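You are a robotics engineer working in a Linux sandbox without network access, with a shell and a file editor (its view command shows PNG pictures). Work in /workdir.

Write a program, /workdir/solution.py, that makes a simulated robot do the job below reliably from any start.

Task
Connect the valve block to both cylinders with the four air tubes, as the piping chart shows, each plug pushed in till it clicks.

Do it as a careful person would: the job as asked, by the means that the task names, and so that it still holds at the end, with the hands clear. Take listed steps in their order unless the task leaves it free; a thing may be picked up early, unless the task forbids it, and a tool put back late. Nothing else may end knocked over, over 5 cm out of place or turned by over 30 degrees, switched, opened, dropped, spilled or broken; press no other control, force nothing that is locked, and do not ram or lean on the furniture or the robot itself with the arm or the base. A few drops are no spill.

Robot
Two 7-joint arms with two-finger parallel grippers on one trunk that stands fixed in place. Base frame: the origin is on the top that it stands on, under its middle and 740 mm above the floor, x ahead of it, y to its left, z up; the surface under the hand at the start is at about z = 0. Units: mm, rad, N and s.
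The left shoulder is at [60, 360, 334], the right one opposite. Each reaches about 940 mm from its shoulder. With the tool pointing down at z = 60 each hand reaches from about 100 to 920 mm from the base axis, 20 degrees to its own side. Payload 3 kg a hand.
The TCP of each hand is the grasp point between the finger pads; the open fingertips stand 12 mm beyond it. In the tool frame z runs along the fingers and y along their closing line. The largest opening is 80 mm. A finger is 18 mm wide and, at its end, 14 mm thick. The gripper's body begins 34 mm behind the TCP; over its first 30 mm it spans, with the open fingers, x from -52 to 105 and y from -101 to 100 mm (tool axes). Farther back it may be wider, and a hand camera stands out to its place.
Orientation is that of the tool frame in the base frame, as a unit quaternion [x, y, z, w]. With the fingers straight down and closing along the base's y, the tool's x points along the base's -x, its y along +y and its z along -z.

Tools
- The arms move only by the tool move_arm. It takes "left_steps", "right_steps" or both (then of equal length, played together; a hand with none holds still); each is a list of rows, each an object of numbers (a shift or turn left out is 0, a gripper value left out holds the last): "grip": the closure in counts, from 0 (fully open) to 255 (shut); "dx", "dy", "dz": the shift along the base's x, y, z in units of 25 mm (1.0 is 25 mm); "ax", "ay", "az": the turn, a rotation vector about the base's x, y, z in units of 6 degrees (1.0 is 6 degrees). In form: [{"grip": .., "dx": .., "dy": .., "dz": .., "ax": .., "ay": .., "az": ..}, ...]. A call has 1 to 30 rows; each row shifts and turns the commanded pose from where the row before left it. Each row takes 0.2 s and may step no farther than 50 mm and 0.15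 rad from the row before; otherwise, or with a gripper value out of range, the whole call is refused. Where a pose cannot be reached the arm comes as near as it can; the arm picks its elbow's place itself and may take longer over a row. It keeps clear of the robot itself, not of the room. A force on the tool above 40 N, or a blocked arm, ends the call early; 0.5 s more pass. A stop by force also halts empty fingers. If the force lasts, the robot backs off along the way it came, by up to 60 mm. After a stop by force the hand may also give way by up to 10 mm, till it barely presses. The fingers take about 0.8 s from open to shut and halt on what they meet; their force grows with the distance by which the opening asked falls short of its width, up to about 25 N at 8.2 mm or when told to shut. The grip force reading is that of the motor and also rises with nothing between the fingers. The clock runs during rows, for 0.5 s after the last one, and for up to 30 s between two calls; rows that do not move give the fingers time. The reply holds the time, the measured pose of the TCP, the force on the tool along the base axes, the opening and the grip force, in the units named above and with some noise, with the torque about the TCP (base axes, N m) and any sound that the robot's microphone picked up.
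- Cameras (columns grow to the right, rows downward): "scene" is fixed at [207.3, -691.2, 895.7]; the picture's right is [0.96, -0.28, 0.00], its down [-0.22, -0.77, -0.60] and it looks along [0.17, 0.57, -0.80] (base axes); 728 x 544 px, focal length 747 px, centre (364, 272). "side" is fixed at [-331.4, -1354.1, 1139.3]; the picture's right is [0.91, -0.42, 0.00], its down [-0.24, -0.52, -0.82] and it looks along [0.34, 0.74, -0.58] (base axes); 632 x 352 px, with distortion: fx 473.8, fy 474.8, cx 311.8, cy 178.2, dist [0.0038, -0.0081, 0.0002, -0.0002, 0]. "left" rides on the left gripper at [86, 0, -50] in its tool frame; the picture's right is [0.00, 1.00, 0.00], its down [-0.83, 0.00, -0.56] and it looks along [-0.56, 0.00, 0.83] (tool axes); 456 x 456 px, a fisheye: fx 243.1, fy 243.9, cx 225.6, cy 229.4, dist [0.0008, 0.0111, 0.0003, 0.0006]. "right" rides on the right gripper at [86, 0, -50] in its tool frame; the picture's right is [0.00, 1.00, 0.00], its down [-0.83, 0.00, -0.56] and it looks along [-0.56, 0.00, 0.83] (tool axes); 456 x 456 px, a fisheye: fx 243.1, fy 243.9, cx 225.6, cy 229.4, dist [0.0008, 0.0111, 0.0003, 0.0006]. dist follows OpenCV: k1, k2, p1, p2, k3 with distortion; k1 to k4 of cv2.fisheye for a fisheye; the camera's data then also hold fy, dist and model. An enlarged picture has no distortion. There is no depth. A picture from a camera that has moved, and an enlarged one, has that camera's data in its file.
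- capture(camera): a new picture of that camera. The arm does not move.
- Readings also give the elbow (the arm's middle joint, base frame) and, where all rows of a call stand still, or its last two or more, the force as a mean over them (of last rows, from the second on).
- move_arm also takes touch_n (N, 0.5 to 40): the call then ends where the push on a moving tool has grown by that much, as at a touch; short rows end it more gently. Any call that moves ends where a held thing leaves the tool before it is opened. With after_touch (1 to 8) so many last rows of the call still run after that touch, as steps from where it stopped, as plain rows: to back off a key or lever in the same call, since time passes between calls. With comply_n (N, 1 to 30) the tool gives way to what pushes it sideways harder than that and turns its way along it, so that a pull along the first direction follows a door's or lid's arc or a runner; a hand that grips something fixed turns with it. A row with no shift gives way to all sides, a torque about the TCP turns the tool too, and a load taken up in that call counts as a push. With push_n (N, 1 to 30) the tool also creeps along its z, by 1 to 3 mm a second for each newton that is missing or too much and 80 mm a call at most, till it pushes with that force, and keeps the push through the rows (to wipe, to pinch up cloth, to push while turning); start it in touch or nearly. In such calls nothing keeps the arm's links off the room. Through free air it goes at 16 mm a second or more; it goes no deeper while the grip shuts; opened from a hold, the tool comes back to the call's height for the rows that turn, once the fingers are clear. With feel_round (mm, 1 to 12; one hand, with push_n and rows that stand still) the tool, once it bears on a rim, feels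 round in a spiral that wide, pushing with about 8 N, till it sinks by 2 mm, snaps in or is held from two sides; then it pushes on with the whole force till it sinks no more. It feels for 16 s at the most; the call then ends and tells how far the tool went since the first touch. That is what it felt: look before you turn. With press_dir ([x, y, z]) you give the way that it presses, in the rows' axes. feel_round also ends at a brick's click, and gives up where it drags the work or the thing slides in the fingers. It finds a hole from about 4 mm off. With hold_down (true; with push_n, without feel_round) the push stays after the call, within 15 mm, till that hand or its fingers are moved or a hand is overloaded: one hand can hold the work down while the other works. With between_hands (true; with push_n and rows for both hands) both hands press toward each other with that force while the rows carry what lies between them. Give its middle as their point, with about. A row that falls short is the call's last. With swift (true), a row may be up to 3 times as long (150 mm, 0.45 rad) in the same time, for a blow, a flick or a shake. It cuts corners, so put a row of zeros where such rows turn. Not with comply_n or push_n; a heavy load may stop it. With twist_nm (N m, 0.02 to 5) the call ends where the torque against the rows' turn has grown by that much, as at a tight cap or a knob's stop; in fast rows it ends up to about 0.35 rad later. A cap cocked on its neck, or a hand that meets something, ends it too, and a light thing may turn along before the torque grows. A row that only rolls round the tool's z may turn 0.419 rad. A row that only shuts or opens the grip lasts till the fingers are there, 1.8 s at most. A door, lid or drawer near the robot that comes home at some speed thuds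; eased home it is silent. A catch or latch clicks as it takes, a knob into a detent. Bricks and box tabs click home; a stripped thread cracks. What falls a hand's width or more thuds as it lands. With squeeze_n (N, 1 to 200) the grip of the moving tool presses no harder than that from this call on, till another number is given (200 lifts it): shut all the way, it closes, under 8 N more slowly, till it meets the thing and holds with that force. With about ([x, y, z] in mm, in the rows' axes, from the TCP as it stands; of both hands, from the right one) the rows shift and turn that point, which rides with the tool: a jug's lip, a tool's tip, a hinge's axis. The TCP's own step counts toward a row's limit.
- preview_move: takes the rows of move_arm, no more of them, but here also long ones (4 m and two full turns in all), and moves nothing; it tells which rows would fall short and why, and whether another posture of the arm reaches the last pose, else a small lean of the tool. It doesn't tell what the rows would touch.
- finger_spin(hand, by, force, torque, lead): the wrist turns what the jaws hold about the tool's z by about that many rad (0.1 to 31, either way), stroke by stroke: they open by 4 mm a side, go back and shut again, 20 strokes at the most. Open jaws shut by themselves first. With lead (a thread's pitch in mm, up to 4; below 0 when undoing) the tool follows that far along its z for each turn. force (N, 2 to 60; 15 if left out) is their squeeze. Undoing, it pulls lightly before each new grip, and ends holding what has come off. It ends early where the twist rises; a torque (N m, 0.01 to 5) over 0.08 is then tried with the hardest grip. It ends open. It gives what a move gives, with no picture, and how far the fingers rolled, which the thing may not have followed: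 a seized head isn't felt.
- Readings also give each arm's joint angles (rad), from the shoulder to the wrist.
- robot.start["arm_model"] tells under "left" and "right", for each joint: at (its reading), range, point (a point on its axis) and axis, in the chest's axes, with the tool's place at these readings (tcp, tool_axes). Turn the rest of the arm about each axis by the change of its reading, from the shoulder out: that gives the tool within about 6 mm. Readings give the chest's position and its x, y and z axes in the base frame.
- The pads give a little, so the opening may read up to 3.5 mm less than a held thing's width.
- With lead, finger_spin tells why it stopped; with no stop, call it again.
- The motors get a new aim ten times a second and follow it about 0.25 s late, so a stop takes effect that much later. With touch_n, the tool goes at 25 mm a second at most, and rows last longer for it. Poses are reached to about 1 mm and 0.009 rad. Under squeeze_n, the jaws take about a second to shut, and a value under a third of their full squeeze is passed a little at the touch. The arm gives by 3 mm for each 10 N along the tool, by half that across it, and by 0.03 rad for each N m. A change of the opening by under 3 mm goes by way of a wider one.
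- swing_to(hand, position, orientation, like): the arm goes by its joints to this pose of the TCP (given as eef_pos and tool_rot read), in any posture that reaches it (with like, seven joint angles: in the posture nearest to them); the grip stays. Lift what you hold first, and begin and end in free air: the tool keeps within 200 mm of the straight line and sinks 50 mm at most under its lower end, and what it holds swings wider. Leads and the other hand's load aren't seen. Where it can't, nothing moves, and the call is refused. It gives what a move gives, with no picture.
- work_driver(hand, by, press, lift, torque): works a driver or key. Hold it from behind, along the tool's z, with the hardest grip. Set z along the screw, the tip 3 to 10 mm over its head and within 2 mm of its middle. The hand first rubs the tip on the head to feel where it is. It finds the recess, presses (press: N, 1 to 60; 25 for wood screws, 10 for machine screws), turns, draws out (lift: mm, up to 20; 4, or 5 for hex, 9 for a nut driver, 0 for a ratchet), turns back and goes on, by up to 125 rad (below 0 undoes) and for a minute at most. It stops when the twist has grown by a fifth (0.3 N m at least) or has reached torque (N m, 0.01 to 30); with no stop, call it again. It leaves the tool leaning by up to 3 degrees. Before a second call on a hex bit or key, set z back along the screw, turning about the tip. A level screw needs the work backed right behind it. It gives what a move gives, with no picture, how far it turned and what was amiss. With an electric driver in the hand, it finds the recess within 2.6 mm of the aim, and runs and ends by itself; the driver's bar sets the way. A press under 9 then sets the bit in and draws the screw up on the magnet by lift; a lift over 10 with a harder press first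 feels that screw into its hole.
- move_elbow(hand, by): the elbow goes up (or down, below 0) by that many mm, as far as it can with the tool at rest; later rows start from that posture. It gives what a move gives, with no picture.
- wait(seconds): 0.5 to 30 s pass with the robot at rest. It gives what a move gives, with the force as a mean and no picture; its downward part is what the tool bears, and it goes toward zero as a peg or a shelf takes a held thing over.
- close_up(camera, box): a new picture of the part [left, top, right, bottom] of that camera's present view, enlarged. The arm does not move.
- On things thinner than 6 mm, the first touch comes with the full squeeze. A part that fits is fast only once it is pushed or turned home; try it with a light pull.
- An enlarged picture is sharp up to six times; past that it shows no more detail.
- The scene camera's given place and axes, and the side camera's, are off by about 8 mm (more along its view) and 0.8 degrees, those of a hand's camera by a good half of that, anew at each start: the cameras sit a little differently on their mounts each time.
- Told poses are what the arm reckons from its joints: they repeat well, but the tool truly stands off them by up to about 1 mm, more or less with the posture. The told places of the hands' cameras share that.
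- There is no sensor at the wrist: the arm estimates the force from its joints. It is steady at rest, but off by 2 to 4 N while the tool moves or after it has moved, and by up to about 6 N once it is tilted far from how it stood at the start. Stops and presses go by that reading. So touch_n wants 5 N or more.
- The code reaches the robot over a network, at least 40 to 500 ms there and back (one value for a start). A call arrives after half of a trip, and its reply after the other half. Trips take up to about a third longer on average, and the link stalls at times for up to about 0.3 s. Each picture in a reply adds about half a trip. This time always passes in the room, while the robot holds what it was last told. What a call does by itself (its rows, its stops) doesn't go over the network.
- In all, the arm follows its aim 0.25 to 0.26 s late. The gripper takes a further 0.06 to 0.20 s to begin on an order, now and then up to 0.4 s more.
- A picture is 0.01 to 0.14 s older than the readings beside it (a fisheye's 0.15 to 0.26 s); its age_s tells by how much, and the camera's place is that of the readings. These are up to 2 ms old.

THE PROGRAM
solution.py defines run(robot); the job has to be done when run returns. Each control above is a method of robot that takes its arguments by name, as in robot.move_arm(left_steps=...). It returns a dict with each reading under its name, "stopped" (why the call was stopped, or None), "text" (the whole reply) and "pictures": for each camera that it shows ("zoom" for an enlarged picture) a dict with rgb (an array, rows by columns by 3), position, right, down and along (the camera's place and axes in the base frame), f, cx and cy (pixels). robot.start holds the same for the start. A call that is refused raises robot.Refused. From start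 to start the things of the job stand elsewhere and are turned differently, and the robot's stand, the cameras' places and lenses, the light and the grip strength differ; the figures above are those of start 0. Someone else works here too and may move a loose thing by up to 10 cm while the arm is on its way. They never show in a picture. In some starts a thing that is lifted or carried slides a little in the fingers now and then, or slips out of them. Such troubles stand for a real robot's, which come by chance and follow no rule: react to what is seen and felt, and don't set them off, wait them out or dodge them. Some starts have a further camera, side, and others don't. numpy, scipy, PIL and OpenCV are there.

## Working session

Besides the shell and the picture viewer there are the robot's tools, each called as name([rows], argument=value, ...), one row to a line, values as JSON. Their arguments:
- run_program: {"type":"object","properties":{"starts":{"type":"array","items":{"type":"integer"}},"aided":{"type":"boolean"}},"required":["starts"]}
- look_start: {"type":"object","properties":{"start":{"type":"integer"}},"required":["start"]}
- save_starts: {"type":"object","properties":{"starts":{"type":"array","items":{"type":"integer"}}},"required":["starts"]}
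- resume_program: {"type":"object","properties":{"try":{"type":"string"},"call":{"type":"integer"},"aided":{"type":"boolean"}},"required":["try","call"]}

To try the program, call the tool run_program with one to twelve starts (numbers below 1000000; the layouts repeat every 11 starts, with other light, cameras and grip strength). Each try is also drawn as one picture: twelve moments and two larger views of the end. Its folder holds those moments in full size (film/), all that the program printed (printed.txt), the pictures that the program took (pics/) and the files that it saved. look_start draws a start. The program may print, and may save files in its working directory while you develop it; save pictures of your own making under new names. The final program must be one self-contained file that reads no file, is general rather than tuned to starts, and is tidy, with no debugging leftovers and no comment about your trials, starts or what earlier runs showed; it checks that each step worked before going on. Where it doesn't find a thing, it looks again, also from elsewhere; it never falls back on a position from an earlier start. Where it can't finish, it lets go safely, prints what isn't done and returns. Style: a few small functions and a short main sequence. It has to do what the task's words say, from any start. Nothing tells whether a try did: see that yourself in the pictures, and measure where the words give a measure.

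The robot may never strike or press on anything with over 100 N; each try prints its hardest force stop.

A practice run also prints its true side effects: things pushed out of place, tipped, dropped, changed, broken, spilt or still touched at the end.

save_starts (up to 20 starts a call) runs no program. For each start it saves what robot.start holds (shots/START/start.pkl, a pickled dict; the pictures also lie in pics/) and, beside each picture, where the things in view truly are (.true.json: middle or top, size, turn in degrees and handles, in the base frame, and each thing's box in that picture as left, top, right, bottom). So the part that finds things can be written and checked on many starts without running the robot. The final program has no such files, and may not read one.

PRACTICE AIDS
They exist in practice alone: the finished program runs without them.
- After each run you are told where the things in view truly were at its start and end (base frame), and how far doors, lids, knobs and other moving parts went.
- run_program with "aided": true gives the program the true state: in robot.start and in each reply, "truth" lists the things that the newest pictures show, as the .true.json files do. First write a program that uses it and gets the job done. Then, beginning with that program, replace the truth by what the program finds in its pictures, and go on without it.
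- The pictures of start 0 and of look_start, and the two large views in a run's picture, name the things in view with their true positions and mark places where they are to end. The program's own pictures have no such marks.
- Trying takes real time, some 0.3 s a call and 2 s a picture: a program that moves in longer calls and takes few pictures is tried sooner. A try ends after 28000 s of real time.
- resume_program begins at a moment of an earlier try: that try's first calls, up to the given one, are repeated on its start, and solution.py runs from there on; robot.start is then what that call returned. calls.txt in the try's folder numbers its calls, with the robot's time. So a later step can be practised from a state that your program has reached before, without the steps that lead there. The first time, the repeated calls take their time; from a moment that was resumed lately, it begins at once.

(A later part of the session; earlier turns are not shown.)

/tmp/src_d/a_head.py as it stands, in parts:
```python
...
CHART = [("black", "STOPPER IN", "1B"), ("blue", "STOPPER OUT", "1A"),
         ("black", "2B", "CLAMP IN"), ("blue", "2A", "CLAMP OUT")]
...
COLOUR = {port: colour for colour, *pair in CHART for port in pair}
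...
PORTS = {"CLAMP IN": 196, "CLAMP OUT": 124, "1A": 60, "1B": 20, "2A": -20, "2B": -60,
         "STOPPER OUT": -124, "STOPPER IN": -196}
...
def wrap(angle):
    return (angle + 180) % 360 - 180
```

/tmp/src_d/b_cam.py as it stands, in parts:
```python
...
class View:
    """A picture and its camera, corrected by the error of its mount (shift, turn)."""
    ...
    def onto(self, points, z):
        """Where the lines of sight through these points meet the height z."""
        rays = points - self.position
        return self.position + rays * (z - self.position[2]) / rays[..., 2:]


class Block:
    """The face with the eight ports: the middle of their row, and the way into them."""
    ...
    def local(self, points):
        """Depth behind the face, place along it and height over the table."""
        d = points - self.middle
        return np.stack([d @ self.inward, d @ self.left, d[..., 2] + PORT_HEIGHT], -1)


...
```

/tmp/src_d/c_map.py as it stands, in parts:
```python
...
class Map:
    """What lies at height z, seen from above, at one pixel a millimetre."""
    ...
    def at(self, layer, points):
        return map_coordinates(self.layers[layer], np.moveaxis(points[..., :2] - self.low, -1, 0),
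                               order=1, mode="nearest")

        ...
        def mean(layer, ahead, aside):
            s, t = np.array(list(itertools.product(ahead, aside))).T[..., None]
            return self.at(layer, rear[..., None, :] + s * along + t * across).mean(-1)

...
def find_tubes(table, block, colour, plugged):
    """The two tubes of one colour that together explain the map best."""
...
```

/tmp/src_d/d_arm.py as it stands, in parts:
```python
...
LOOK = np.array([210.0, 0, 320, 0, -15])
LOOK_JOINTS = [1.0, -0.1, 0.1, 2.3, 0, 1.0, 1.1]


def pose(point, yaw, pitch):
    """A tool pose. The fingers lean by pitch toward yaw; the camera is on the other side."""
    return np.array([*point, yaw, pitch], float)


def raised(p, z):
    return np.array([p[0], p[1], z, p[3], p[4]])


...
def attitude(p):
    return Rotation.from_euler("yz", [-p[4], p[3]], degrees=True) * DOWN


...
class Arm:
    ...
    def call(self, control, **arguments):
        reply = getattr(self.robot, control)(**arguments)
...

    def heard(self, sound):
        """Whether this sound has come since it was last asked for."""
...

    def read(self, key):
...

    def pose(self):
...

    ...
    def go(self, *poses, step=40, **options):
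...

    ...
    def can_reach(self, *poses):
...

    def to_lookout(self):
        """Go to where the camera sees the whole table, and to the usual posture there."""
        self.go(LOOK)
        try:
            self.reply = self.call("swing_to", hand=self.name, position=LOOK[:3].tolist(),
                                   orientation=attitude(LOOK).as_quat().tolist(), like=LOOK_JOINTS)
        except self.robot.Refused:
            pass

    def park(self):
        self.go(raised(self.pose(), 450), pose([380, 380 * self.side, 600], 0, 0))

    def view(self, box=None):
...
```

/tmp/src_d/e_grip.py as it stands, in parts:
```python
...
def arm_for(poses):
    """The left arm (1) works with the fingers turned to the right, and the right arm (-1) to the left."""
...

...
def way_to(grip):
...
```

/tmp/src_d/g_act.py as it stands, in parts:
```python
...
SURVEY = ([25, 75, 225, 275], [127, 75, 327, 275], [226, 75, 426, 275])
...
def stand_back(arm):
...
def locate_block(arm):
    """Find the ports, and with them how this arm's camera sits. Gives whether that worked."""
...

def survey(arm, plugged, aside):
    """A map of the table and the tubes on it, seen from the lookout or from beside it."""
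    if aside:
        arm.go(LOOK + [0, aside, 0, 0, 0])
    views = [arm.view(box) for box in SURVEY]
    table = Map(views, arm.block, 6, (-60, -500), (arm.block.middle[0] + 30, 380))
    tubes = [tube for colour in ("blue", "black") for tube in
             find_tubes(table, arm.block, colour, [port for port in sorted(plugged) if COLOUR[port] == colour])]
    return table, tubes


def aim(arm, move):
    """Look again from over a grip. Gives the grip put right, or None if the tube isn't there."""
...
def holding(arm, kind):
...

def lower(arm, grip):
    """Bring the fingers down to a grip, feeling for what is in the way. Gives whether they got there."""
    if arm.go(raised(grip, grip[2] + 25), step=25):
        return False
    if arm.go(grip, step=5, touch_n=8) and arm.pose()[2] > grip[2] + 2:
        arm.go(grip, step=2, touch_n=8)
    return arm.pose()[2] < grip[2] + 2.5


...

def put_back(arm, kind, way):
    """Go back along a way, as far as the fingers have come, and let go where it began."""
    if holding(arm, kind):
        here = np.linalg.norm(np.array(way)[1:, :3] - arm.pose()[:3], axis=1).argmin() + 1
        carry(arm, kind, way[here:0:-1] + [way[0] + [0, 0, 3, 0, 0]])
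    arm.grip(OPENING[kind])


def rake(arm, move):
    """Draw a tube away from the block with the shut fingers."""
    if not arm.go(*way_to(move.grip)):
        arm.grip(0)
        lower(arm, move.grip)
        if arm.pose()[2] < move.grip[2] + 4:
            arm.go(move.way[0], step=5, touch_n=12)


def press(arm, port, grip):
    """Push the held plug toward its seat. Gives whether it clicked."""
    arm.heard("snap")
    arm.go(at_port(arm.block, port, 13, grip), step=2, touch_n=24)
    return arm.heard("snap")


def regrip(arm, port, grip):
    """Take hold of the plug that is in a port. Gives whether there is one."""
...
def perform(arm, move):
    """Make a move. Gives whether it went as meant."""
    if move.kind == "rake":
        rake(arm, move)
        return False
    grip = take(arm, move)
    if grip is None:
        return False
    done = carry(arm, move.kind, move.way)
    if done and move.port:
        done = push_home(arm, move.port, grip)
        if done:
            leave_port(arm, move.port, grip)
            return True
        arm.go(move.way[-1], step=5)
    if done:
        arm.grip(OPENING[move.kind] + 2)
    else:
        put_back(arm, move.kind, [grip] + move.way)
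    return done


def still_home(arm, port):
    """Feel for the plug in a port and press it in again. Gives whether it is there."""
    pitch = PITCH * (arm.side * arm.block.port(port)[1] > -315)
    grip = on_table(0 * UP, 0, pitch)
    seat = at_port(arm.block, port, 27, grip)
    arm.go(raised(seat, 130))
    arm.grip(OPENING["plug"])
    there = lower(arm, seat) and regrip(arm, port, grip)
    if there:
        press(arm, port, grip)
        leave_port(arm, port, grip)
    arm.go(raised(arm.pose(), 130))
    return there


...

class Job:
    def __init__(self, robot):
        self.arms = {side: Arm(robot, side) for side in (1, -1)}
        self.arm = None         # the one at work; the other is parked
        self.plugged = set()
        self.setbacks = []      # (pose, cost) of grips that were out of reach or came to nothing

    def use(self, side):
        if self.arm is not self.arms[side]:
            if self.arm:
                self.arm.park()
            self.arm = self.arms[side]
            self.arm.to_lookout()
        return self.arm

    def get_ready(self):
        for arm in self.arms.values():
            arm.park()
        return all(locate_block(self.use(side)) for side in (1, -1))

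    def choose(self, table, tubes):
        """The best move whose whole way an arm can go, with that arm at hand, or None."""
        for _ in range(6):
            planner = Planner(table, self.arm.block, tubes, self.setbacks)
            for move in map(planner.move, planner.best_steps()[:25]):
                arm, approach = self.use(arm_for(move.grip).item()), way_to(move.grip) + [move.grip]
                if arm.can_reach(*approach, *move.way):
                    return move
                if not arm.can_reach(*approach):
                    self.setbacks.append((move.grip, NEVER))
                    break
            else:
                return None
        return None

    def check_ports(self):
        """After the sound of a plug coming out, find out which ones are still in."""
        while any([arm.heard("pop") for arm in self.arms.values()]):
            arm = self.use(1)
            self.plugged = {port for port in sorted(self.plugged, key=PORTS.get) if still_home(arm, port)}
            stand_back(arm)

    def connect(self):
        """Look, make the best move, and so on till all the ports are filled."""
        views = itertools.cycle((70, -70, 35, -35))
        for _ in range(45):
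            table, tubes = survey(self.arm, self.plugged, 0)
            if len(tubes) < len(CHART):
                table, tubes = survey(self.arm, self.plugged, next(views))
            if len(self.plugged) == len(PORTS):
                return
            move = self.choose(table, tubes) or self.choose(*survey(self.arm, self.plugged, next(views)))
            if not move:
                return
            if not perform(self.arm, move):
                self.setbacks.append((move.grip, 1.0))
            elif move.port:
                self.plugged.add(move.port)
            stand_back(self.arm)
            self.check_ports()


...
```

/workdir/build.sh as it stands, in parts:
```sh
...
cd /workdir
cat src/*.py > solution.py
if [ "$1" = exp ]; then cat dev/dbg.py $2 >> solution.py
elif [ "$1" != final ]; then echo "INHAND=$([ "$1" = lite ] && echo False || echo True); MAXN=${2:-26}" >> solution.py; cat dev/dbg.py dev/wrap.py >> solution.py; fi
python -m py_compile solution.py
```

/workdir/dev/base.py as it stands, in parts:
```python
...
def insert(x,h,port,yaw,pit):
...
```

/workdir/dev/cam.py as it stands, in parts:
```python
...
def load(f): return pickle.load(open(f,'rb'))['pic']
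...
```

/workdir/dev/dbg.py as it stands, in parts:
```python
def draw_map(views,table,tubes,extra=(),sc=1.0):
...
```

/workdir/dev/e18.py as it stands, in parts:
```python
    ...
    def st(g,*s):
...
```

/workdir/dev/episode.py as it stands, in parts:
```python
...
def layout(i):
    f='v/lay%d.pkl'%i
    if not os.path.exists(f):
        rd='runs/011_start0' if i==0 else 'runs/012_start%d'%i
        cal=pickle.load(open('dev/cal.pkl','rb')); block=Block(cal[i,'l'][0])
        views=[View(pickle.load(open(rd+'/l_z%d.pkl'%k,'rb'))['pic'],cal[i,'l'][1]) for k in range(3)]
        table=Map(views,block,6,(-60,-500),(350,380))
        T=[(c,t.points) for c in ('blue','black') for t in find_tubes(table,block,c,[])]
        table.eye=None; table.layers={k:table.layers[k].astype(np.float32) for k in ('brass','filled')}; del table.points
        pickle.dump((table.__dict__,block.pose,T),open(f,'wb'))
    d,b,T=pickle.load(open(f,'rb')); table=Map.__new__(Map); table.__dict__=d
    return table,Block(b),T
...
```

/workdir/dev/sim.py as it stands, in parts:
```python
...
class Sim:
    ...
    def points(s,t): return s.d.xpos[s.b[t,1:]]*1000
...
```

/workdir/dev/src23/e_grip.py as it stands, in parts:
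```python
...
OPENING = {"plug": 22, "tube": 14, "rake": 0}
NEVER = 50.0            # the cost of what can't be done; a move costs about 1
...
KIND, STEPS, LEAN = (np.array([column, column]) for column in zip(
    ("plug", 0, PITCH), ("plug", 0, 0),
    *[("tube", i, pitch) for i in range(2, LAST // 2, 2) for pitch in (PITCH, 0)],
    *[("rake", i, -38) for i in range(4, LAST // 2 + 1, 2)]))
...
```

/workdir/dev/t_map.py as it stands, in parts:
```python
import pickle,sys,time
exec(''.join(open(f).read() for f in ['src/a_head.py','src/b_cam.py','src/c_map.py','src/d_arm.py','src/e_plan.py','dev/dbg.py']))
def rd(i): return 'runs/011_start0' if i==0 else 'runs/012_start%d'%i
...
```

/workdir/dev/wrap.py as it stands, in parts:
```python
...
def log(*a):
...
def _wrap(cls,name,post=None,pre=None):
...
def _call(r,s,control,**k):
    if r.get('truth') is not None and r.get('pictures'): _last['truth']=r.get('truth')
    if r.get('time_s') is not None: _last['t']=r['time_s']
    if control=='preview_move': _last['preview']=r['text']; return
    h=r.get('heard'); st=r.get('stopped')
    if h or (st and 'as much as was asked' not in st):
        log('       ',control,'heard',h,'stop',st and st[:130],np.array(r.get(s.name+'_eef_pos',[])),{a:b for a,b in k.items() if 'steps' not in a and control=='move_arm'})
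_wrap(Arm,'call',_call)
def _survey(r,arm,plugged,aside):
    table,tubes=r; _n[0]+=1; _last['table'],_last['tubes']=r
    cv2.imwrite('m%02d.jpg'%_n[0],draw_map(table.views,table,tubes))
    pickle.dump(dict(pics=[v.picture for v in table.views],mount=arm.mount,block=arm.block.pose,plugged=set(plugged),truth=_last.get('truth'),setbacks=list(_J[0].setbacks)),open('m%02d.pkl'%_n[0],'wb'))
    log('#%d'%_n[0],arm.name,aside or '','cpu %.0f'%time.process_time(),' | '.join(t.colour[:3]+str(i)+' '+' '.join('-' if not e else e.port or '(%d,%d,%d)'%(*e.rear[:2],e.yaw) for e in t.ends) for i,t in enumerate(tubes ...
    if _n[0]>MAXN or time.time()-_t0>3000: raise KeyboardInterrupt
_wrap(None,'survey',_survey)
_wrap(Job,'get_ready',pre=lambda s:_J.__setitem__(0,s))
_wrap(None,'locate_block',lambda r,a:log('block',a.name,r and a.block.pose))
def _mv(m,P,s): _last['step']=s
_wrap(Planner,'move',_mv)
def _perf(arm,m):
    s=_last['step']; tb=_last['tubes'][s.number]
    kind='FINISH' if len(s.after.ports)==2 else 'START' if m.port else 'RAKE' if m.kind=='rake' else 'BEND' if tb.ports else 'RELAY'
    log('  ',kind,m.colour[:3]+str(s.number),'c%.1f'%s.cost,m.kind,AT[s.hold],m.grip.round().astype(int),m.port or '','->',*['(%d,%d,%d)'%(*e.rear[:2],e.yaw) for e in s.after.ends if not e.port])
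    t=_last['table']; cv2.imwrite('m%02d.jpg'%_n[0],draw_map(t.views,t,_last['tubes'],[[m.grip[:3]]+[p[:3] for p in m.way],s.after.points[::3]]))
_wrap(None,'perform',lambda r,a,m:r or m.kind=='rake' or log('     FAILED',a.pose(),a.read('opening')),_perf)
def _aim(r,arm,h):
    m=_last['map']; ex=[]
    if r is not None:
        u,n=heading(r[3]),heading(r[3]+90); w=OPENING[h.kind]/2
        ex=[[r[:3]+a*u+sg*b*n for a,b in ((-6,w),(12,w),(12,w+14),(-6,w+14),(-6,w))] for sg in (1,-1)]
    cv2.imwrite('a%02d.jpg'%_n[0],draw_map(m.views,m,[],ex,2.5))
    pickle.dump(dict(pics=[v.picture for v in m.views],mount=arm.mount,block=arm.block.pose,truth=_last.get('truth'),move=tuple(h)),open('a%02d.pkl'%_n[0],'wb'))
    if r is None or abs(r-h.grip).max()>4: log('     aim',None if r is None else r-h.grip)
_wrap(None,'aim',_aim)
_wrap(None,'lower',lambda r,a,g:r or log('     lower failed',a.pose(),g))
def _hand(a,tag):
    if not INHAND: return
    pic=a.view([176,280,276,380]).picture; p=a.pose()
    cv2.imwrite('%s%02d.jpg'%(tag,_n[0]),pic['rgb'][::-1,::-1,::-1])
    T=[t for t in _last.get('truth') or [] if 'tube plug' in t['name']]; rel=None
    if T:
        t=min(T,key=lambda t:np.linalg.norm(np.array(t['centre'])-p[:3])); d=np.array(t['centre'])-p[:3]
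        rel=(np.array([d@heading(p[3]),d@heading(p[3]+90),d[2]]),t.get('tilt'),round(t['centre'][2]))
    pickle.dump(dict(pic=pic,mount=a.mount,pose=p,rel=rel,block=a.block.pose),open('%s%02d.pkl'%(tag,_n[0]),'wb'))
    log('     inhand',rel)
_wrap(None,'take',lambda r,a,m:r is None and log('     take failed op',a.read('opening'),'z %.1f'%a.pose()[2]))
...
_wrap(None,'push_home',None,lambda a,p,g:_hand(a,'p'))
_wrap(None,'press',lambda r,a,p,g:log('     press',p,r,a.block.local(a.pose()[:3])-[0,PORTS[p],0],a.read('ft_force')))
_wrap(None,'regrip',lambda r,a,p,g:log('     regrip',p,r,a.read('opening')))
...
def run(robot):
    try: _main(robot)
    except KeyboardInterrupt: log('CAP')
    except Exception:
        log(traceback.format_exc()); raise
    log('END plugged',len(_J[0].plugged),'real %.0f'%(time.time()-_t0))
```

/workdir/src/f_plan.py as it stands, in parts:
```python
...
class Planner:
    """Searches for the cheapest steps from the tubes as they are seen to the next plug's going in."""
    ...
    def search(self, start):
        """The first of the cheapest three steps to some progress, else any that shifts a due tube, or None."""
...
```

```bash
cd /workdir && python - <<'E'
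s=open('src/d_arm.py').read()
s=s.replace('''LOOK_JOINTS = [1.0, -0.1, 0.1, 2.3, 0, 1.0, 1.1]
''','''# Postures (joint angles, the same for either arm) that keep the wrist bent and the elbow off the body.
OVER_THE_MIDDLE = [1.0, -0.1, 0.1, 2.3, 0, 1.0, 1.1]
REACHING_ACROSS = [0.7, 0.5, 0.7, 2.2, -1.5, 0.4, 1.1]
FOLDED_BACK = [2.4, 0.3, -1.0, 2.8, 2.0, 0.3, -1.6]
''')
old=s[s.index("    def to_lookout"):s.index("    def park")]
new='''    def attempt(self, control, **arguments):
        """Change the posture, unless the robot refuses to."""
        try:
            self.reply = self.call(control, hand=self.name, **arguments)
        except self.robot.Refused:
            pass

    def take_posture(self, p, joints):
        self.attempt("swing_to", position=p[:3].tolist(), orientation=attitude(p).as_quat().tolist(), like=joints)

    def to_lookout(self):
        """Go to where the camera sees the whole table."""
        self.go(LOOK)
        self.take_posture(LOOK, OVER_THE_MIDDLE)

'''
s=s.replace(old,new)
open('src/d_arm.py','w').write(s)

s=open('src/f_plan.py').read()
s=s.rstrip('\n')+'\n\n\n'
open('src/f_plan.py','w').write(s)

s=open('src/g_act.py').read()
old=s[s.index("def survey"):s.index("def aim")]
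new='''def stacked(table, pile, foreseen):
    """The pile in the order that was foreseen, put right where one colour is seen to cover the other."""
    def place_before(pair):
        return np.argmin([cdist(pair[1].points, tube.points).min(1).mean() + 1e3 * (colour != pair[0])
                          for colour, tube in foreseen] or [0])

    pile = sorted(pile, key=place_before)
    for lower, upper in 2 * list(itertools.permutations(pile, 2)):
        a, b = (table.eye.onto(tube.points, table.z) for _, tube in (lower, upper))
        shared = a[cdist(a, np.linspace(b[:-1], b[1:], 4).reshape(-1, 3)).min(1) < 2.5]
        if lower[0] != upper[0] and len(shared) and pile.index(lower) > pile.index(upper):
            if table.at(upper[0], shared).mean() > 0.75:
                pile.remove(upper)
                pile.insert(pile.index(lower) + 1, upper)
    return tuple(pile)


def survey(arm, plugged, foreseen, aside=0):
    """A map of the table and the pile of tubes on it, seen from the lookout or from beside it."""
    if aside:
        arm.go(LOOK + [0, aside, 0, 0, 0])
    views = [arm.view(box) for box in SURVEY]
    table = Map(views, arm.block, 6, (-60, -500), (arm.block.middle[0] + 30, 380))
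    pile = [(colour, tube) for colour in ("blue", "black") for tube in
            find_tubes(table, arm.block, colour, [port for port in sorted(plugged) if COLOUR[port] == colour])]
    return table, stacked(table, pile, foreseen)


'''
s=s.replace(old,new)
old=s[s.index("def lower(arm"):s.index("def put_back")]
new='''def lower(arm, goal):
    """Bring the fingers down to a pose, feeling for what is in the way. Gives how far (mm) they stay over it."""
    if arm.pose()[2] > goal[2] + 30:
        arm.go(raised(goal, goal[2] + 25), step=25)
    for step in (5, 2):
        stopped = arm.go(goal, step=step, touch_n=8)
        if arm.pose()[2] < goal[2] + 2:
            break
        if "blocked" in str(stopped):
            arm.attempt("move_elbow", by=-60)
    return arm.pose()[2] - goal[2]


def take(arm, move):
    """Grip a tube. Gives the pose at which the fingers have it, or None."""
    if arm.go(*way_to(move.grip)):
        return None
    across = -arm.side * move.grip[1]
    if not 30 < across < 90:
        arm.take_posture(way_to(move.grip)[-1], REACHING_ACROSS if across > 30 else FOLDED_BACK)
    arm.grip(OPENING[move.kind])
    grip = aim(arm, move)
    if grip is not None and lower(arm, grip) < 2.5:
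        arm.grip(0)
        if holding(arm, move.kind):
            return arm.pose()
        arm.grip(OPENING[move.kind])
    return None


def carry(arm, kind, way):
    """Take what the fingers hold along a way. Gives whether it came to the end of it."""
    if arm.go(*way[:-1], step=18) or not holding(arm, kind):
        return False
    return lower(arm, way[-1]) < 15 and holding(arm, kind)


'''
s=s.replace(old,new)
old=s[s.index("def rake(arm"):s.index("def press")]
new='''def slide(arm, move):
    """Rake or shove a tube over the table with the shut fingers. Gives whether they got down to it."""
    if arm.go(*way_to(move.grip)):
        return False
    arm.grip(0)
    down = lower(arm, move.grip) < 4
    if down:
        arm.go(move.goal, step=5, touch_n=12)
    return down


'''
s=s.replace(old,new)
s=s.replace('''    if move.kind == "rake":
        rake(arm, move)
        return False
''','''    if move.kind not in OPENING:
        return slide(arm, move)
''')
s=s.replace("there = lower(arm, seat) and regrip(arm, port, grip)","there = lower(arm, seat) < 2.5 and regrip(arm, port, grip)")
old=s[s.index("class Job:"):]
new='''class Job:
    def __init__(self, robot):
        self.arms = {side: Arm(robot, side) for side in (1, -1)}
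        self.arm = None         # the one at work; the other is parked
        self.plugged = set()
        self.foreseen = ()      # the pile as the last move should have left it
        self.setbacks = []      # (pose, cost) of holds that were out of reach or have been tried

    def use(self, side):
        if self.arm is not self.arms[side]:
            self.rest()
            self.arm = self.arms[side]
            self.arm.to_lookout()
        return self.arm

    def rest(self):
        if self.arm:
            self.arm.park()
        self.arm = None

    def get_ready(self):
        for arm in self.arms.values():
            arm.park()
        return all(locate_block(self.use(side)) for side in (-1, 1))

    def choose(self, aside):
        """Look, and give the best move whose whole way an arm can go, with that arm at hand, or None."""
        table, pile = survey(self.arm, self.plugged, self.foreseen, aside)
        for _ in range(10 * (len(pile) == len(CHART))):
            planner = Planner(table, self.arm.block, self.setbacks)
            step = planner.search(pile)
            if not step:
                break
            move = planner.move(pile, step)
            arm, approach = self.use(arm_for(move.grip).item()), way_to(move.grip) + [move.grip]
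            if arm.can_reach(*approach, *move.way):
                self.foreseen = step.pile
                return move
            self.setbacks += [(move.grip, 0.7), (move.goal, 2)] if arm.can_reach(*approach) else [(move.grip, NEVER)]
        return None

    def check_ports(self):
        """After the sound of a plug coming out, find out which ones are still in."""
        while any([arm.heard("pop") for arm in self.arms.values()]):
            for port in sorted(self.plugged, key=PORTS.get):
                if not still_home(self.use(1 if self.arm.block.port(port)[1] < 0 else -1), port):
                    self.plugged.remove(port)
            stand_back(self.arm)

    def connect(self):
        """Look, make the best move, and so on till all the ports are filled."""
        for _ in range(50):
            move = next(filter(None, map(self.choose, (0, 70, -70))), None)
            if not move:
                return
            done = perform(self.arm, move)
            self.setbacks.append((move.grip, 0.7 if done else 1.2))
            if done and move.port:
                self.plugged.add(move.port)
            stand_back(self.arm)
            self.check_ports()
            if len(self.plugged) == len(PORTS):
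                return


def run(robot):
    job = Job(robot)
    if job.get_ready():
        job.connect()
    job.rest()
    missing = [port for port in PORTS if port not in job.plugged]
    print("Not done: no plug in " + ", ".join(missing) if missing else "All four tubes are connected.")
'''
s=s.replace(old,new)
open('src/g_act.py','w').write(s)

s=open('dev/wrap.py').read()
old=s[s.index("def _survey"):s.index("_wrap(None,'survey'")]
new='''def _survey(r,arm,plugged,foreseen,aside=0):
    table,pile=r; tubes=[t for _,t in pile]; _n[0]+=1; _last['table'],_last['tubes'],_last['pile']=table,tubes,pile
    cv2.imwrite('m%02d.jpg'%_n[0],draw_map(table.views,table,tubes))
    pickle.dump(dict(pics=[v.picture for v in table.views],mount=arm.mount,block=arm.block.pose,plugged=set(plugged),truth=_last.get('truth'),setbacks=list(_J[0].setbacks),
        pile=[(c,[e and (e.rear,e.yaw,e.port) for e in t.ends],t.points) for c,t in pile]),open('m%02d.pkl'%_n[0],'wb'))
    log('#%d'%_n[0],arm.name[0],aside or '',' | '.join(c[:3]+' '+' '.join('-' if not e else SHORT(e.port) if e.port else '(%d,%d,%d)'%(*e.rear[:2],e.yaw) for e in t.ends) for c,t in pile))
    if _n[0]>MAXN or time.time()-_t0>4000: raise KeyboardInterrupt
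SHORT=lambda p:p if len(p)==2 else p[0]+p.split()[1][0]
'''
s=s.replace(old,new)
s=s.replace("def _mv(m,P,s): _last['step']=s","def _mv(m,P,pile,s): _last['step']=s")
old=s[s.index("def _perf"):s.index("def _aim")]
new='''def _perf(arm,m):
    s=_last['step']; tb=_last['tubes'][s.place]; after=s.pile[s.place if SLIDING[s.hold] else -1][1]
    kind='FINISH' if len(after.ports)==2 else 'START' if m.port else 'SLIDE' if SLIDING[s.hold] else 'BEND' if tb.ports else 'RELAY'
    log('  ',kind,s.place,'c%.1f'%s.cost,m.kind,STEPS[s.hold],m.grip.round().astype(int).tolist(),m.port and SHORT(m.port) or '','->',*['(%d,%d,%d)'%(*e.rear[:2],e.yaw) for e in after.ends if not e.port])
    t=_last['table']; cv2.imwrite('m%02d.jpg'%_n[0],draw_map(t.views,t,_last['tubes'],[[m.grip[:3]]+[p[:3] for p in m.way],after.points[::3]]))
_wrap(None,'perform',lambda r,a,m:r or log('     FAILED',a.pose(),a.read('opening')),_perf)
_wrap(None,'slide',lambda r,a,m:np.abs(a.pose()-m.goal).max()<4 or log('     slide short',a.pose()-m.goal,a.read('ft_force'),a.reply['stopped']))
'''
s=s.replace(old,new)
s=s.replace("lambda r,a,g:r or log('     lower failed',a.pose(),g)","lambda r,a,g:r<2.5 or log('     lower short %.1f'%r,g)")
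s=s.replace("log('     inhand',rel)","rel is None or (abs(rel[0][1])<1.5 and abs(rel[1] or 0)<3) or log('     inhand',rel)")
s=s.replace("log('END plugged',len(_J[0].plugged),'real %.0f'%(time.time()-_t0))","log('END plugged',len(_J[0].plugged),'real %.0f cpu %.0f'%(time.time()-_t0,time.process_time()))")
s=s.replace("lambda r,a,p,g:log('     press',p,r,a.block.local(a.pose()[:3])-[0,PORTS[p],0],a.read('ft_force'))","lambda r,a,p,g:log('     press',SHORT(p),r,a.block.local(a.pose()[:3])-[0,PORTS[p],0],a.read('ft_force'))")
s=s.replace("if h or (st and","if (h and not (h=='snap' and 'touch_n' in k)) or (st and")
s=s.replace("st and st[:130]","st and st[11:100]")
open('dev/wrap.py','w').write(s)
E
./build.sh dev 28 && cat > dev/t_stack.py <<'E'
import pickle,sys,glob
exec(''.join(open(f).read() for f in sorted(glob.glob('src/*.py'))))
cal=pickle.load(open('dev/cal.pkl','rb'))
for i in (0,1,2,3,4,9,10):
    rd='runs/011_start0' if i==0 else 'runs/012_start%d'%i
    block=Block(cal[i,'l'][0]); views=[View(pickle.load(open(rd+'/l_z%d.pkl'%k,'rb'))['pic'],cal[i,'l'][1]) for k in range(3)]
    table=Map(views,block,6,(-60,-500),(350,380))
    pile=[(c,t) for c in ('blue','black') for t in find_tubes(table,block,c,[])]
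    out=[]
    for lo,up in itertools.combinations(pile,2):
        a,b=(table.eye.onto(t.points,table.z) for _,t in (lo,up)); sh=a[cdist(a,np.linspace(b[:-1],b[1:],4).reshape(-1,3)).min(1)<2.5]
        if len(sh) and lo[0]!=up[0]: out.append((pile.index(lo),pile.index(up),sh.mean(0)[:2].round().tolist(),table.at('blue',sh).round(1).tolist(),table.at('black',sh).round(1).tolist()))
    print(i,[pile.index(p) for p in stacked(table,pile,())],*out,sep='\n   ')
E
python dev/t_stack.py
```

```text
0
   [0, 2, 3, 1]
   (1, 3, [268.0, -7.0], [1.0], [0.0])
1
   [1, 2, 0, 3]
   (0, 2, [254.0, 79.0], [1.0, 1.0], [0.0, 0.0])
   (0, 3, [266.0, -86.0], [0.0, 0.5, 0.8999999761581421], [0.800000011920929, 0.5, 0.10000000149011612])
2
   [1, 2, 3, 0]
   (0, 3, [141.0, -73.0], [1.0], [0.0])
3
   [0, 2, 1, 3]
   (1, 2, [212.0, -216.0], [1.0], [0.0])
4
   [0, 1, 2, 3]
   (0, 3, [229.0, -179.0], [0.20000000298023224], [0.800000011920929])
9
   [0, 1, 2, 3]
10
   [0, 1, 2, 3]
```

```bash
cd /workdir && /usr/bin/time -v python dev/t_stack.py 2>&1 | grep -E "Maximum res|User time"; free -m | head -2; cat v/ep_n.txt
```

```text
               total        used        free      shared  buff/cache   available
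Mem:            3984         506        3365          13         339        3478
n 11 L0 ok 12 rkrrSFSFSFSF 97s cpu 4
n 12 L1 ok 14 kkrrrSFSFSFrSF 118s cpu 5
```

```bash
cd /workdir && cat >> dev/t_stack.py <<'E'
import resource; print(resource.getrusage(0).ru_maxrss/1e3)
E
python dev/t_stack.py | tail -1; ps aux --sort=-rss | head -4 | cut -c1-150
```

```text
187.324
USER       PID %CPU %MEM    VSZ   RSS TTY      STAT START   TIME COMMAND
```

run_program(starts=[0,1,2,3,5,6,7,9], aided=true)

```text
start 0: the program ran to its end; ended at 1263 s after 501 calls; force stops 0; side effects: none; picture: runs/026_start0/film.png
truly, at the start (base frame, mm): blue air tube middle [93.0, 3.0, 4.0]; blue tube plug middle [79.0, 210.0, 7.0], turned -83.0 degrees; blue tube plug middle [100.0, -204.0, 7.0], turned -66.0 degrees; black air tube middle [230.0, 75.0, 4.0]; black tube plug middle [158.0, 270.0, 7.0], turned -98.0 degrees; black tube plug middle [308.0, -117.0, 7.0], turned -62.0 degrees; blue air tube middle [246.0, -117.0, 7.0]; blue tube plug middle [304.0, 81.0, 7.0], turned -22.0 degrees; blue tube plug middle [200.0, -319.0, 8.0], turned 168.0 degrees; black air tube middle [271.0, -88.0, 10.0]; black tube plug middle [309.0, 115.0, 14.0], turned 66.0 degrees; black tube plug middle [218.0, -288.0, 7.0], turned -147.0 degrees; leaflet middle [529.0, -445.0, 133.0], turned -90.0 degrees; piping chart middle [549.0, -8.0, 133.0], turned -91.0 degrees; shim carton middle [595.0, 315.0, 23.0], turned -93.0 degrees; fuse carton middle [500.0, 310.0, 23.0], turned -85.0 degrees
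truly, at the end (base frame, mm): blue air tube middle [210.0, 13.0, 45.0]; blue tube plug middle [317.0, 84.0, 45.0], turned -90.0 degrees; blue tube plug middle [317.0, -60.0, 45.0], turned -90.0 degrees; black air tube middle [226.0, 28.0, 41.0]; black tube plug middle [317.0, 156.0, 45.0], turned 91.0 degrees; black tube plug middle [317.0, -100.0, 45.0], turned 90.0 degrees; blue air tube middle [213.0, -72.0, 41.0]; blue tube plug middle [317.0, 20.0, 45.0], turned 91.0 degrees; blue tube plug middle [317.0, -164.0, 45.0], turned 90.0 degrees; black air tube middle [217.0, -127.0, 38.0]; black tube plug middle [317.0, -20.0, 45.0], turned 90.0 degrees; black tube plug middle [317.0, -236.0, 45.0], turned 90.0 degrees
All four tubes are connected.

start 1: the program ran to its end; ended at 1375 s after 543 calls; force stops 0; side effects: none; picture: runs/026_start1/film.png
truly, at the start (base frame, mm): blue air tube middle [75.0, 53.0, 4.0]; blue tube plug middle [134.0, 252.0, 7.0], turned -104.0 degrees; blue tube plug middle [9.0, -143.0, 7.0], turned -87.0 degrees; black air tube middle [248.0, -133.0, 8.0]; black tube plug middle [291.0, 69.0, 7.0], turned 78.0 degrees; black tube plug middle [196.0, -334.0, 7.0], turned -74.0 degrees; blue air tube middle [248.0, 56.0, 6.0]; blue tube plug middle [217.0, 261.0, 7.0], turned 168.0 degrees; blue tube plug middle [272.0, -149.0, 7.0], turned -79.0 degrees; black air tube middle [244.0, -8.0, 4.0]; black tube plug middle [269.0, 198.0, 7.0], turned -88.0 degrees; black tube plug middle [212.0, -213.0, 7.0], turned -84.0 degrees; leaflet middle [529.0, -445.0, 133.0], turned -90.0 degrees; piping chart middle [547.0, 3.0, 133.0], turned -91.0 degrees; fuse carton middle [500.0, 310.0, 23.0], turned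 -85.0 degrees; shim carton middle [595.0, 315.0, 23.0], turned -93.0 degrees
truly, at the end (base frame, mm): blue air tube middle [209.0, 12.0, 47.0]; blue tube plug middle [317.0, 84.0, 45.0], turned 90.0 degrees; blue tube plug middle [317.0, -60.0, 45.0], turned 91.0 degrees; black air tube middle [219.0, -130.0, 34.0]; black tube plug middle [316.0, -20.0, 45.0], turned -89.0 degrees; black tube plug middle [317.0, -236.0, 45.0], turned -90.0 degrees; blue air tube middle [214.0, -72.0, 36.0]; blue tube plug middle [316.0, 20.0, 45.0], turned -91.0 degrees; blue tube plug middle [317.0, -164.0, 45.0], turned -112.0 degrees; black air tube middle [226.0, 27.0, 42.0]; black tube plug middle [317.0, 156.0, 45.0], turned -78.0 degrees; black tube plug middle [317.0, -100.0, 45.0], turned -91.0 degrees
All four tubes are connected.

start 2: the program ran to its end; ended at 923 s after 414 calls; force stops 0; side effects: none; picture: runs/026_start2/film.png
truly, at the start (base frame, mm): blue air tube middle [145.0, -24.0, 7.0]; blue tube plug middle [195.0, 176.0, 7.0], turned -155.0 degrees; blue tube plug middle [58.0, -210.0, 7.0], turned 52.0 degrees; black air tube middle [125.0, 21.0, 4.0]; black tube plug middle [98.0, 226.0, 7.0], turned -96.0 degrees; black tube plug middle [153.0, -184.0, 7.0], turned -90.0 degrees; blue air tube middle [293.0, 8.0, 4.0]; blue tube plug middle [285.0, 215.0, 7.0], turned -85.0 degrees; blue tube plug middle [292.0, -199.0, 7.0], turned -68.0 degrees; black air tube middle [234.0, -82.0, 4.0]; black tube plug middle [273.0, 122.0, 7.0], turned -98.0 degrees; black tube plug middle [188.0, -283.0, 7.0], turned -81.0 degrees; piping chart middle [533.0, 9.0, 133.0], turned -89.0 degrees; leaflet middle [529.0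, -445.0, 133.0], turned -90.0 degrees; fuse carton middle [500.0, 310.0, 23.0], turned -85.0 degrees; shim carton middle [595.0, 315.0, 23.0], turned -93.0 degrees
truly, at the end (base frame, mm): blue air tube middle [213.0, -72.0, 37.0]; blue tube plug middle [317.0, 20.0, 45.0], turned 90.0 degrees; blue tube plug middle [317.0, -164.0, 45.0], turned 86.0 degrees; black air tube middle [227.0, 28.0, 40.0]; black tube plug middle [317.0, 156.0, 45.0], turned -101.0 degrees; black tube plug middle [317.0, -100.0, 45.0], turned -86.0 degrees; blue air tube middle [209.0, 10.0, 45.0]; blue tube plug middle [317.0, 84.0, 45.0], turned 90.0 degrees; blue tube plug middle [316.0, -60.0, 45.0], turned 89.0 degrees; black air tube middle [219.0, -129.0, 33.0]; black tube plug middle [317.0, -20.0, 45.0], turned -90.0 degrees; black tube plug middle [317.0, -236.0, 45.0], turned -90.0 degrees
All four tubes are connected.

start 3: the program ran to its end; ended at 1292 s after 582 calls; force stops 0; side effects: none; picture: runs/026_start3/film.png
truly, at the start (base frame, mm): blue air tube middle [64.0, -32.0, 4.0]; blue tube plug middle [86.0, 174.0, 7.0], turned -94.0 degrees; blue tube plug middle [34.0, -237.0, 7.0], turned -76.0 degrees; black air tube middle [215.0, -41.0, 4.0]; black tube plug middle [207.0, 166.0, 7.0], turned -67.0 degrees; black tube plug middle [214.0, -248.0, 7.0], turned -79.0 degrees; blue air tube middle [214.0, -251.0, 8.0]; blue tube plug middle [98.0, -84.0, 7.0], turned 134.0 degrees; blue tube plug middle [282.0, -444.0, 7.0], turned 28.0 degrees; black air tube middle [288.0, -102.0, 6.0]; black tube plug middle [260.0, 104.0, 7.0], turned -174.0 degrees; black tube plug middle [304.0, -308.0, 7.0], turned 3.0 degrees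; piping chart middle [545.0, -95.0, 133.0], turned -88.0 degrees; filter bowl middle [200.0, -550.0, 111.0], turned -90.0 degrees; baffle nut middle [200.0, -550.0, 106.0], turned -90.0 degrees; leaflet middle [529.0, -545.0, 133.0], turned -90.0 degrees
truly, at the end (base frame, mm): blue air tube middle [128.0, 16.0, 4.0]; blue tube plug middle [164.0, 220.0, 7.0], turned -94.0 degrees; blue tube plug middle [85.0, -186.0, 7.0], turned -95.0 degrees; black air tube middle [217.0, -3.0, 6.0]; black tube plug middle [228.0, 202.0, 7.0], turned -177.0 degrees; black tube plug middle [168.0, -204.0, 7.0], turned -17.0 degrees; blue air tube middle [215.0, -171.0, 38.0]; blue tube plug middle [317.0, -80.0, 45.0], turned -90.0 degrees; blue tube plug middle [316.0, -264.0, 45.0], turned -91.0 degrees; black air tube middle [219.0, -229.0, 34.0]; black tube plug middle [316.0, -120.0, 45.0], turned -89.0 degrees; black tube plug middle [317.0, -336.0, 45.0], turned -91.0 degrees; piping chart middle [545.0, -95.0, 133.0], turned -88.0 degrees

start 5: the program ran to its end; ended at 941 s after 390 calls; force stops 0; side effects: none; picture: runs/026_start5/film.png
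truly, at the start (base frame, mm): blue air tube middle [41.0, -34.0, 4.0]; blue tube plug middle [69.0, 171.0, 7.0], turned -95.0 degrees; blue tube plug middle [4.0, -238.0, 7.0], turned -78.0 degrees; black air tube middle [140.0, -64.0, 4.0]; black tube plug middle [131.0, 143.0, 7.0], turned -85.0 degrees; black tube plug middle [141.0, -271.0, 7.0], turned -68.0 degrees; blue air tube middle [278.0, -137.0, 6.0]; blue tube plug middle [283.0, 70.0, 7.0], turned 174.0 degrees; blue tube plug middle [273.0, -345.0, 7.0], turned -1.0 degrees; black air tube middle [238.0, -71.0, 4.0]; black tube plug middle [245.0, 136.0, 7.0], turned -89.0 degrees; black tube plug middle [223.0, -277.0, 7.0], turned -72.0 degrees; leaflet middle [529.0, -445.0, 133.0], turned -90.0 degrees; piping chart middle [522.0, 6.0, 133.0], turned -93.0 degrees; filter bowl middle [200.0, -450.0, 111.0], turned -90.0 degrees; baffle nut middle [200.0, -450.0, 106.0], turned -90.0 degrees
truly, at the end (base frame, mm): blue air tube middle [209.0, 13.0, 46.0]; blue tube plug middle [317.0, 84.0, 45.0], turned 43.0 degrees; blue tube plug middle [315.0, -60.0, 45.0], turned 1.0 degrees; black air tube middle [219.0, -128.0, 34.0]; black tube plug middle [317.0, -20.0, 45.0], turned -89.0 degrees; black tube plug middle [317.0, -236.0, 45.0], turned -92.0 degrees; blue air tube middle [214.0, -72.0, 36.0]; blue tube plug middle [317.0, 20.0, 45.0], turned -89.0 degrees; blue tube plug middle [317.0, -164.0, 45.0], turned 94.0 degrees; black air tube middle [226.0, 26.0, 41.0]; black tube plug middle [317.0, 156.0, 45.0], turned -87.0 degrees; black tube plug middle [317.0, -100.0, 45.0], turned -92.0 degrees
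All four tubes are connected.

start 6: the program ran to its end; ended at 1133 s after 463 calls; force stops 0; side effects: none; picture: runs/026_start6/film.png
truly, at the start (base frame, mm): blue air tube middle [182.0, -218.0, 4.0]; blue tube plug middle [156.0, -13.0, 7.0], turned -80.0 degrees; blue tube plug middle [200.0, -424.0, 7.0], turned -63.0 degrees; black air tube middle [120.0, -51.0, 4.0]; black tube plug middle [84.0, 152.0, 7.0], turned -77.0 degrees; black tube plug middle [148.0, -257.0, 7.0], turned -60.0 degrees; blue air tube middle [174.0, -29.0, 4.0]; blue tube plug middle [127.0, 173.0, 7.0], turned -74.0 degrees; blue tube plug middle [213.0, -232.0, 7.0], turned -57.0 degrees; black air tube middle [259.0, -172.0, 4.0]; black tube plug middle [274.0, 34.0, 7.0], turned -92.0 degrees; black tube plug middle [236.0, -378.0, 7.0], turned -74.0 degrees; piping chart middle [544.0, -100.0, 133.0], turned -90.0 degrees; filter bowl middle [200.0, -550.0, 111.0], turned -90.0 degrees; baffle nut middle [200.0, -550.0, 106.0], turned -90.0 degrees; leaflet middle [529.0, -545.0, 133.0], turned -90.0 degrees
truly, at the end (base frame, mm): blue air tube middle [213.0, -172.0, 39.0]; blue tube plug middle [317.0, -80.0, 45.0], turned 91.0 degrees; blue tube plug middle [317.0, -264.0, 45.0], turned 90.0 degrees; black air tube middle [225.0, -72.0, 41.0]; black tube plug middle [317.0, 56.0, 45.0], turned 91.0 degrees; black tube plug middle [317.0, -200.0, 45.0], turned 90.0 degrees; blue air tube middle [210.0, -89.0, 44.0]; blue tube plug middle [317.0, -16.0, 45.0], turned -90.0 degrees; blue tube plug middle [317.0, -160.0, 45.0], turned -90.0 degrees; black air tube middle [219.0, -227.0, 35.0]; black tube plug middle [317.0, -120.0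, 45.0], turned 81.0 degrees; black tube plug middle [317.0, -336.0, 45.0], turned -45.0 degrees
All four tubes are connected.

start 7: the program ran to its end; ended at 722 s after 331 calls; force stops 0; side effects: none; picture: runs/026_start7/film.png
truly, at the start (base frame, mm): blue air tube middle [83.0, 38.0, 4.0]; blue tube plug middle [133.0, 239.0, 7.0], turned -102.0 degrees; blue tube plug middle [24.0, -161.0, 7.0], turned -84.0 degrees; black air tube middle [207.0, 64.0, 4.0]; black tube plug middle [205.0, 271.0, 7.0], turned -108.0 degrees; black tube plug middle [232.0, -141.0, 7.0], turned -49.0 degrees; blue air tube middle [153.0, -47.0, 4.0]; blue tube plug middle [151.0, 160.0, 7.0], turned -78.0 degrees; blue tube plug middle [150.0, -254.0, 7.0], turned -71.0 degrees; black air tube middle [306.0, 65.0, 4.0]; black tube plug middle [318.0, 272.0, 7.0], turned -98.0 degrees; black tube plug middle [290.0, -141.0, 7.0], turned -90.0 degrees; piping chart middle [535.0, 15.0, 133.0], turned -88.0 degrees; leaflet middle [529.0, -445.0, 133.0], turned -90.0 degrees; fuse carton middle [500.0, 310.0, 23.0], turned -85.0 degrees; shim carton middle [595.0, 315.0, 23.0], turned -93.0 degrees
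truly, at the end (base frame, mm): blue air tube middle [209.0, 13.0, 48.0]; blue tube plug middle [317.0, 84.0, 45.0], turned 90.0 degrees; blue tube plug middle [317.0, -60.0, 45.0], turned 90.0 degrees; black air tube middle [225.0, 28.0, 42.0]; black tube plug middle [317.0, 156.0, 45.0], turned 91.0 degrees; black tube plug middle [317.0, -100.0, 45.0], turned 90.0 degrees; blue air tube middle [214.0, -73.0, 36.0]; blue tube plug middle [316.0, 20.0, 45.0], turned -89.0 degrees; blue tube plug middle [317.0, -164.0, 45.0], turned -90.0 degrees; black air tube middle [219.0, -128.0, 32.0]; black tube plug middle [317.0, -20.0, 45.0], turned 93.0 degrees; black tube plug middle [317.0, -236.0, 45.0], turned 85.0 degrees
All four tubes are connected.

start 9: the program ran to its end; ended at 1185 s after 556 calls; force stops 1, the hardest at 40 N; side effects: none; picture: runs/026_start9/film.png
truly, at the start (base frame, mm): blue air tube middle [191.0, 54.0, 4.0]; blue tube plug middle [175.0, 259.0, 7.0], turned -125.0 degrees; blue tube plug middle [244.0, -146.0, 7.0], turned -36.0 degrees; black air tube middle [93.0, -25.0, 4.0]; black tube plug middle [139.0, 177.0, 7.0], turned -89.0 degrees; black tube plug middle [39.0, -224.0, 7.0], turned -81.0 degrees; blue air tube middle [271.0, 56.0, 4.0]; blue tube plug middle [232.0, 260.0, 7.0], turned -81.0 degrees; blue tube plug middle [309.0, -147.0, 7.0], turned -72.0 degrees; black air tube middle [249.0, -116.0, 4.0]; black tube plug middle [215.0, 88.0, 7.0], turned -86.0 degrees; black tube plug middle [283.0, -320.0, 7.0], turned -72.0 degrees; leaflet middle [529.0, -445.0, 133.0], turned -90.0 degrees; piping chart middle [526.0, 21.0, 133.0], turned -91.0 degrees; filter bowl middle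 [200.0, -450.0, 111.0], turned -90.0 degrees; baffle nut middle [200.0, -450.0, 106.0], turned -90.0 degrees
truly, at the end (base frame, mm): blue air tube middle [214.0, -72.0, 35.0]; blue tube plug middle [317.0, 20.0, 45.0], turned -89.0 degrees; blue tube plug middle [317.0, -164.0, 45.0], turned 98.0 degrees; black air tube middle [226.0, 28.0, 39.0]; black tube plug middle [316.0, 156.0, 45.0], turned -132.0 degrees; black tube plug middle [317.0, -100.0, 45.0], turned 87.0 degrees; blue air tube middle [209.0, 14.0, 43.0]; blue tube plug middle [317.0, 84.0, 45.0], turned 76.0 degrees; blue tube plug middle [317.0, -60.0, 45.0], turned 3.0 degrees; black air tube middle [220.0, -128.0, 32.0]; black tube plug middle [317.0, -20.0, 45.0], turned -90.0 degrees; black tube plug middle [317.0, -236.0, 45.0], turned -90.0 degrees
All four tubes are connected.
```

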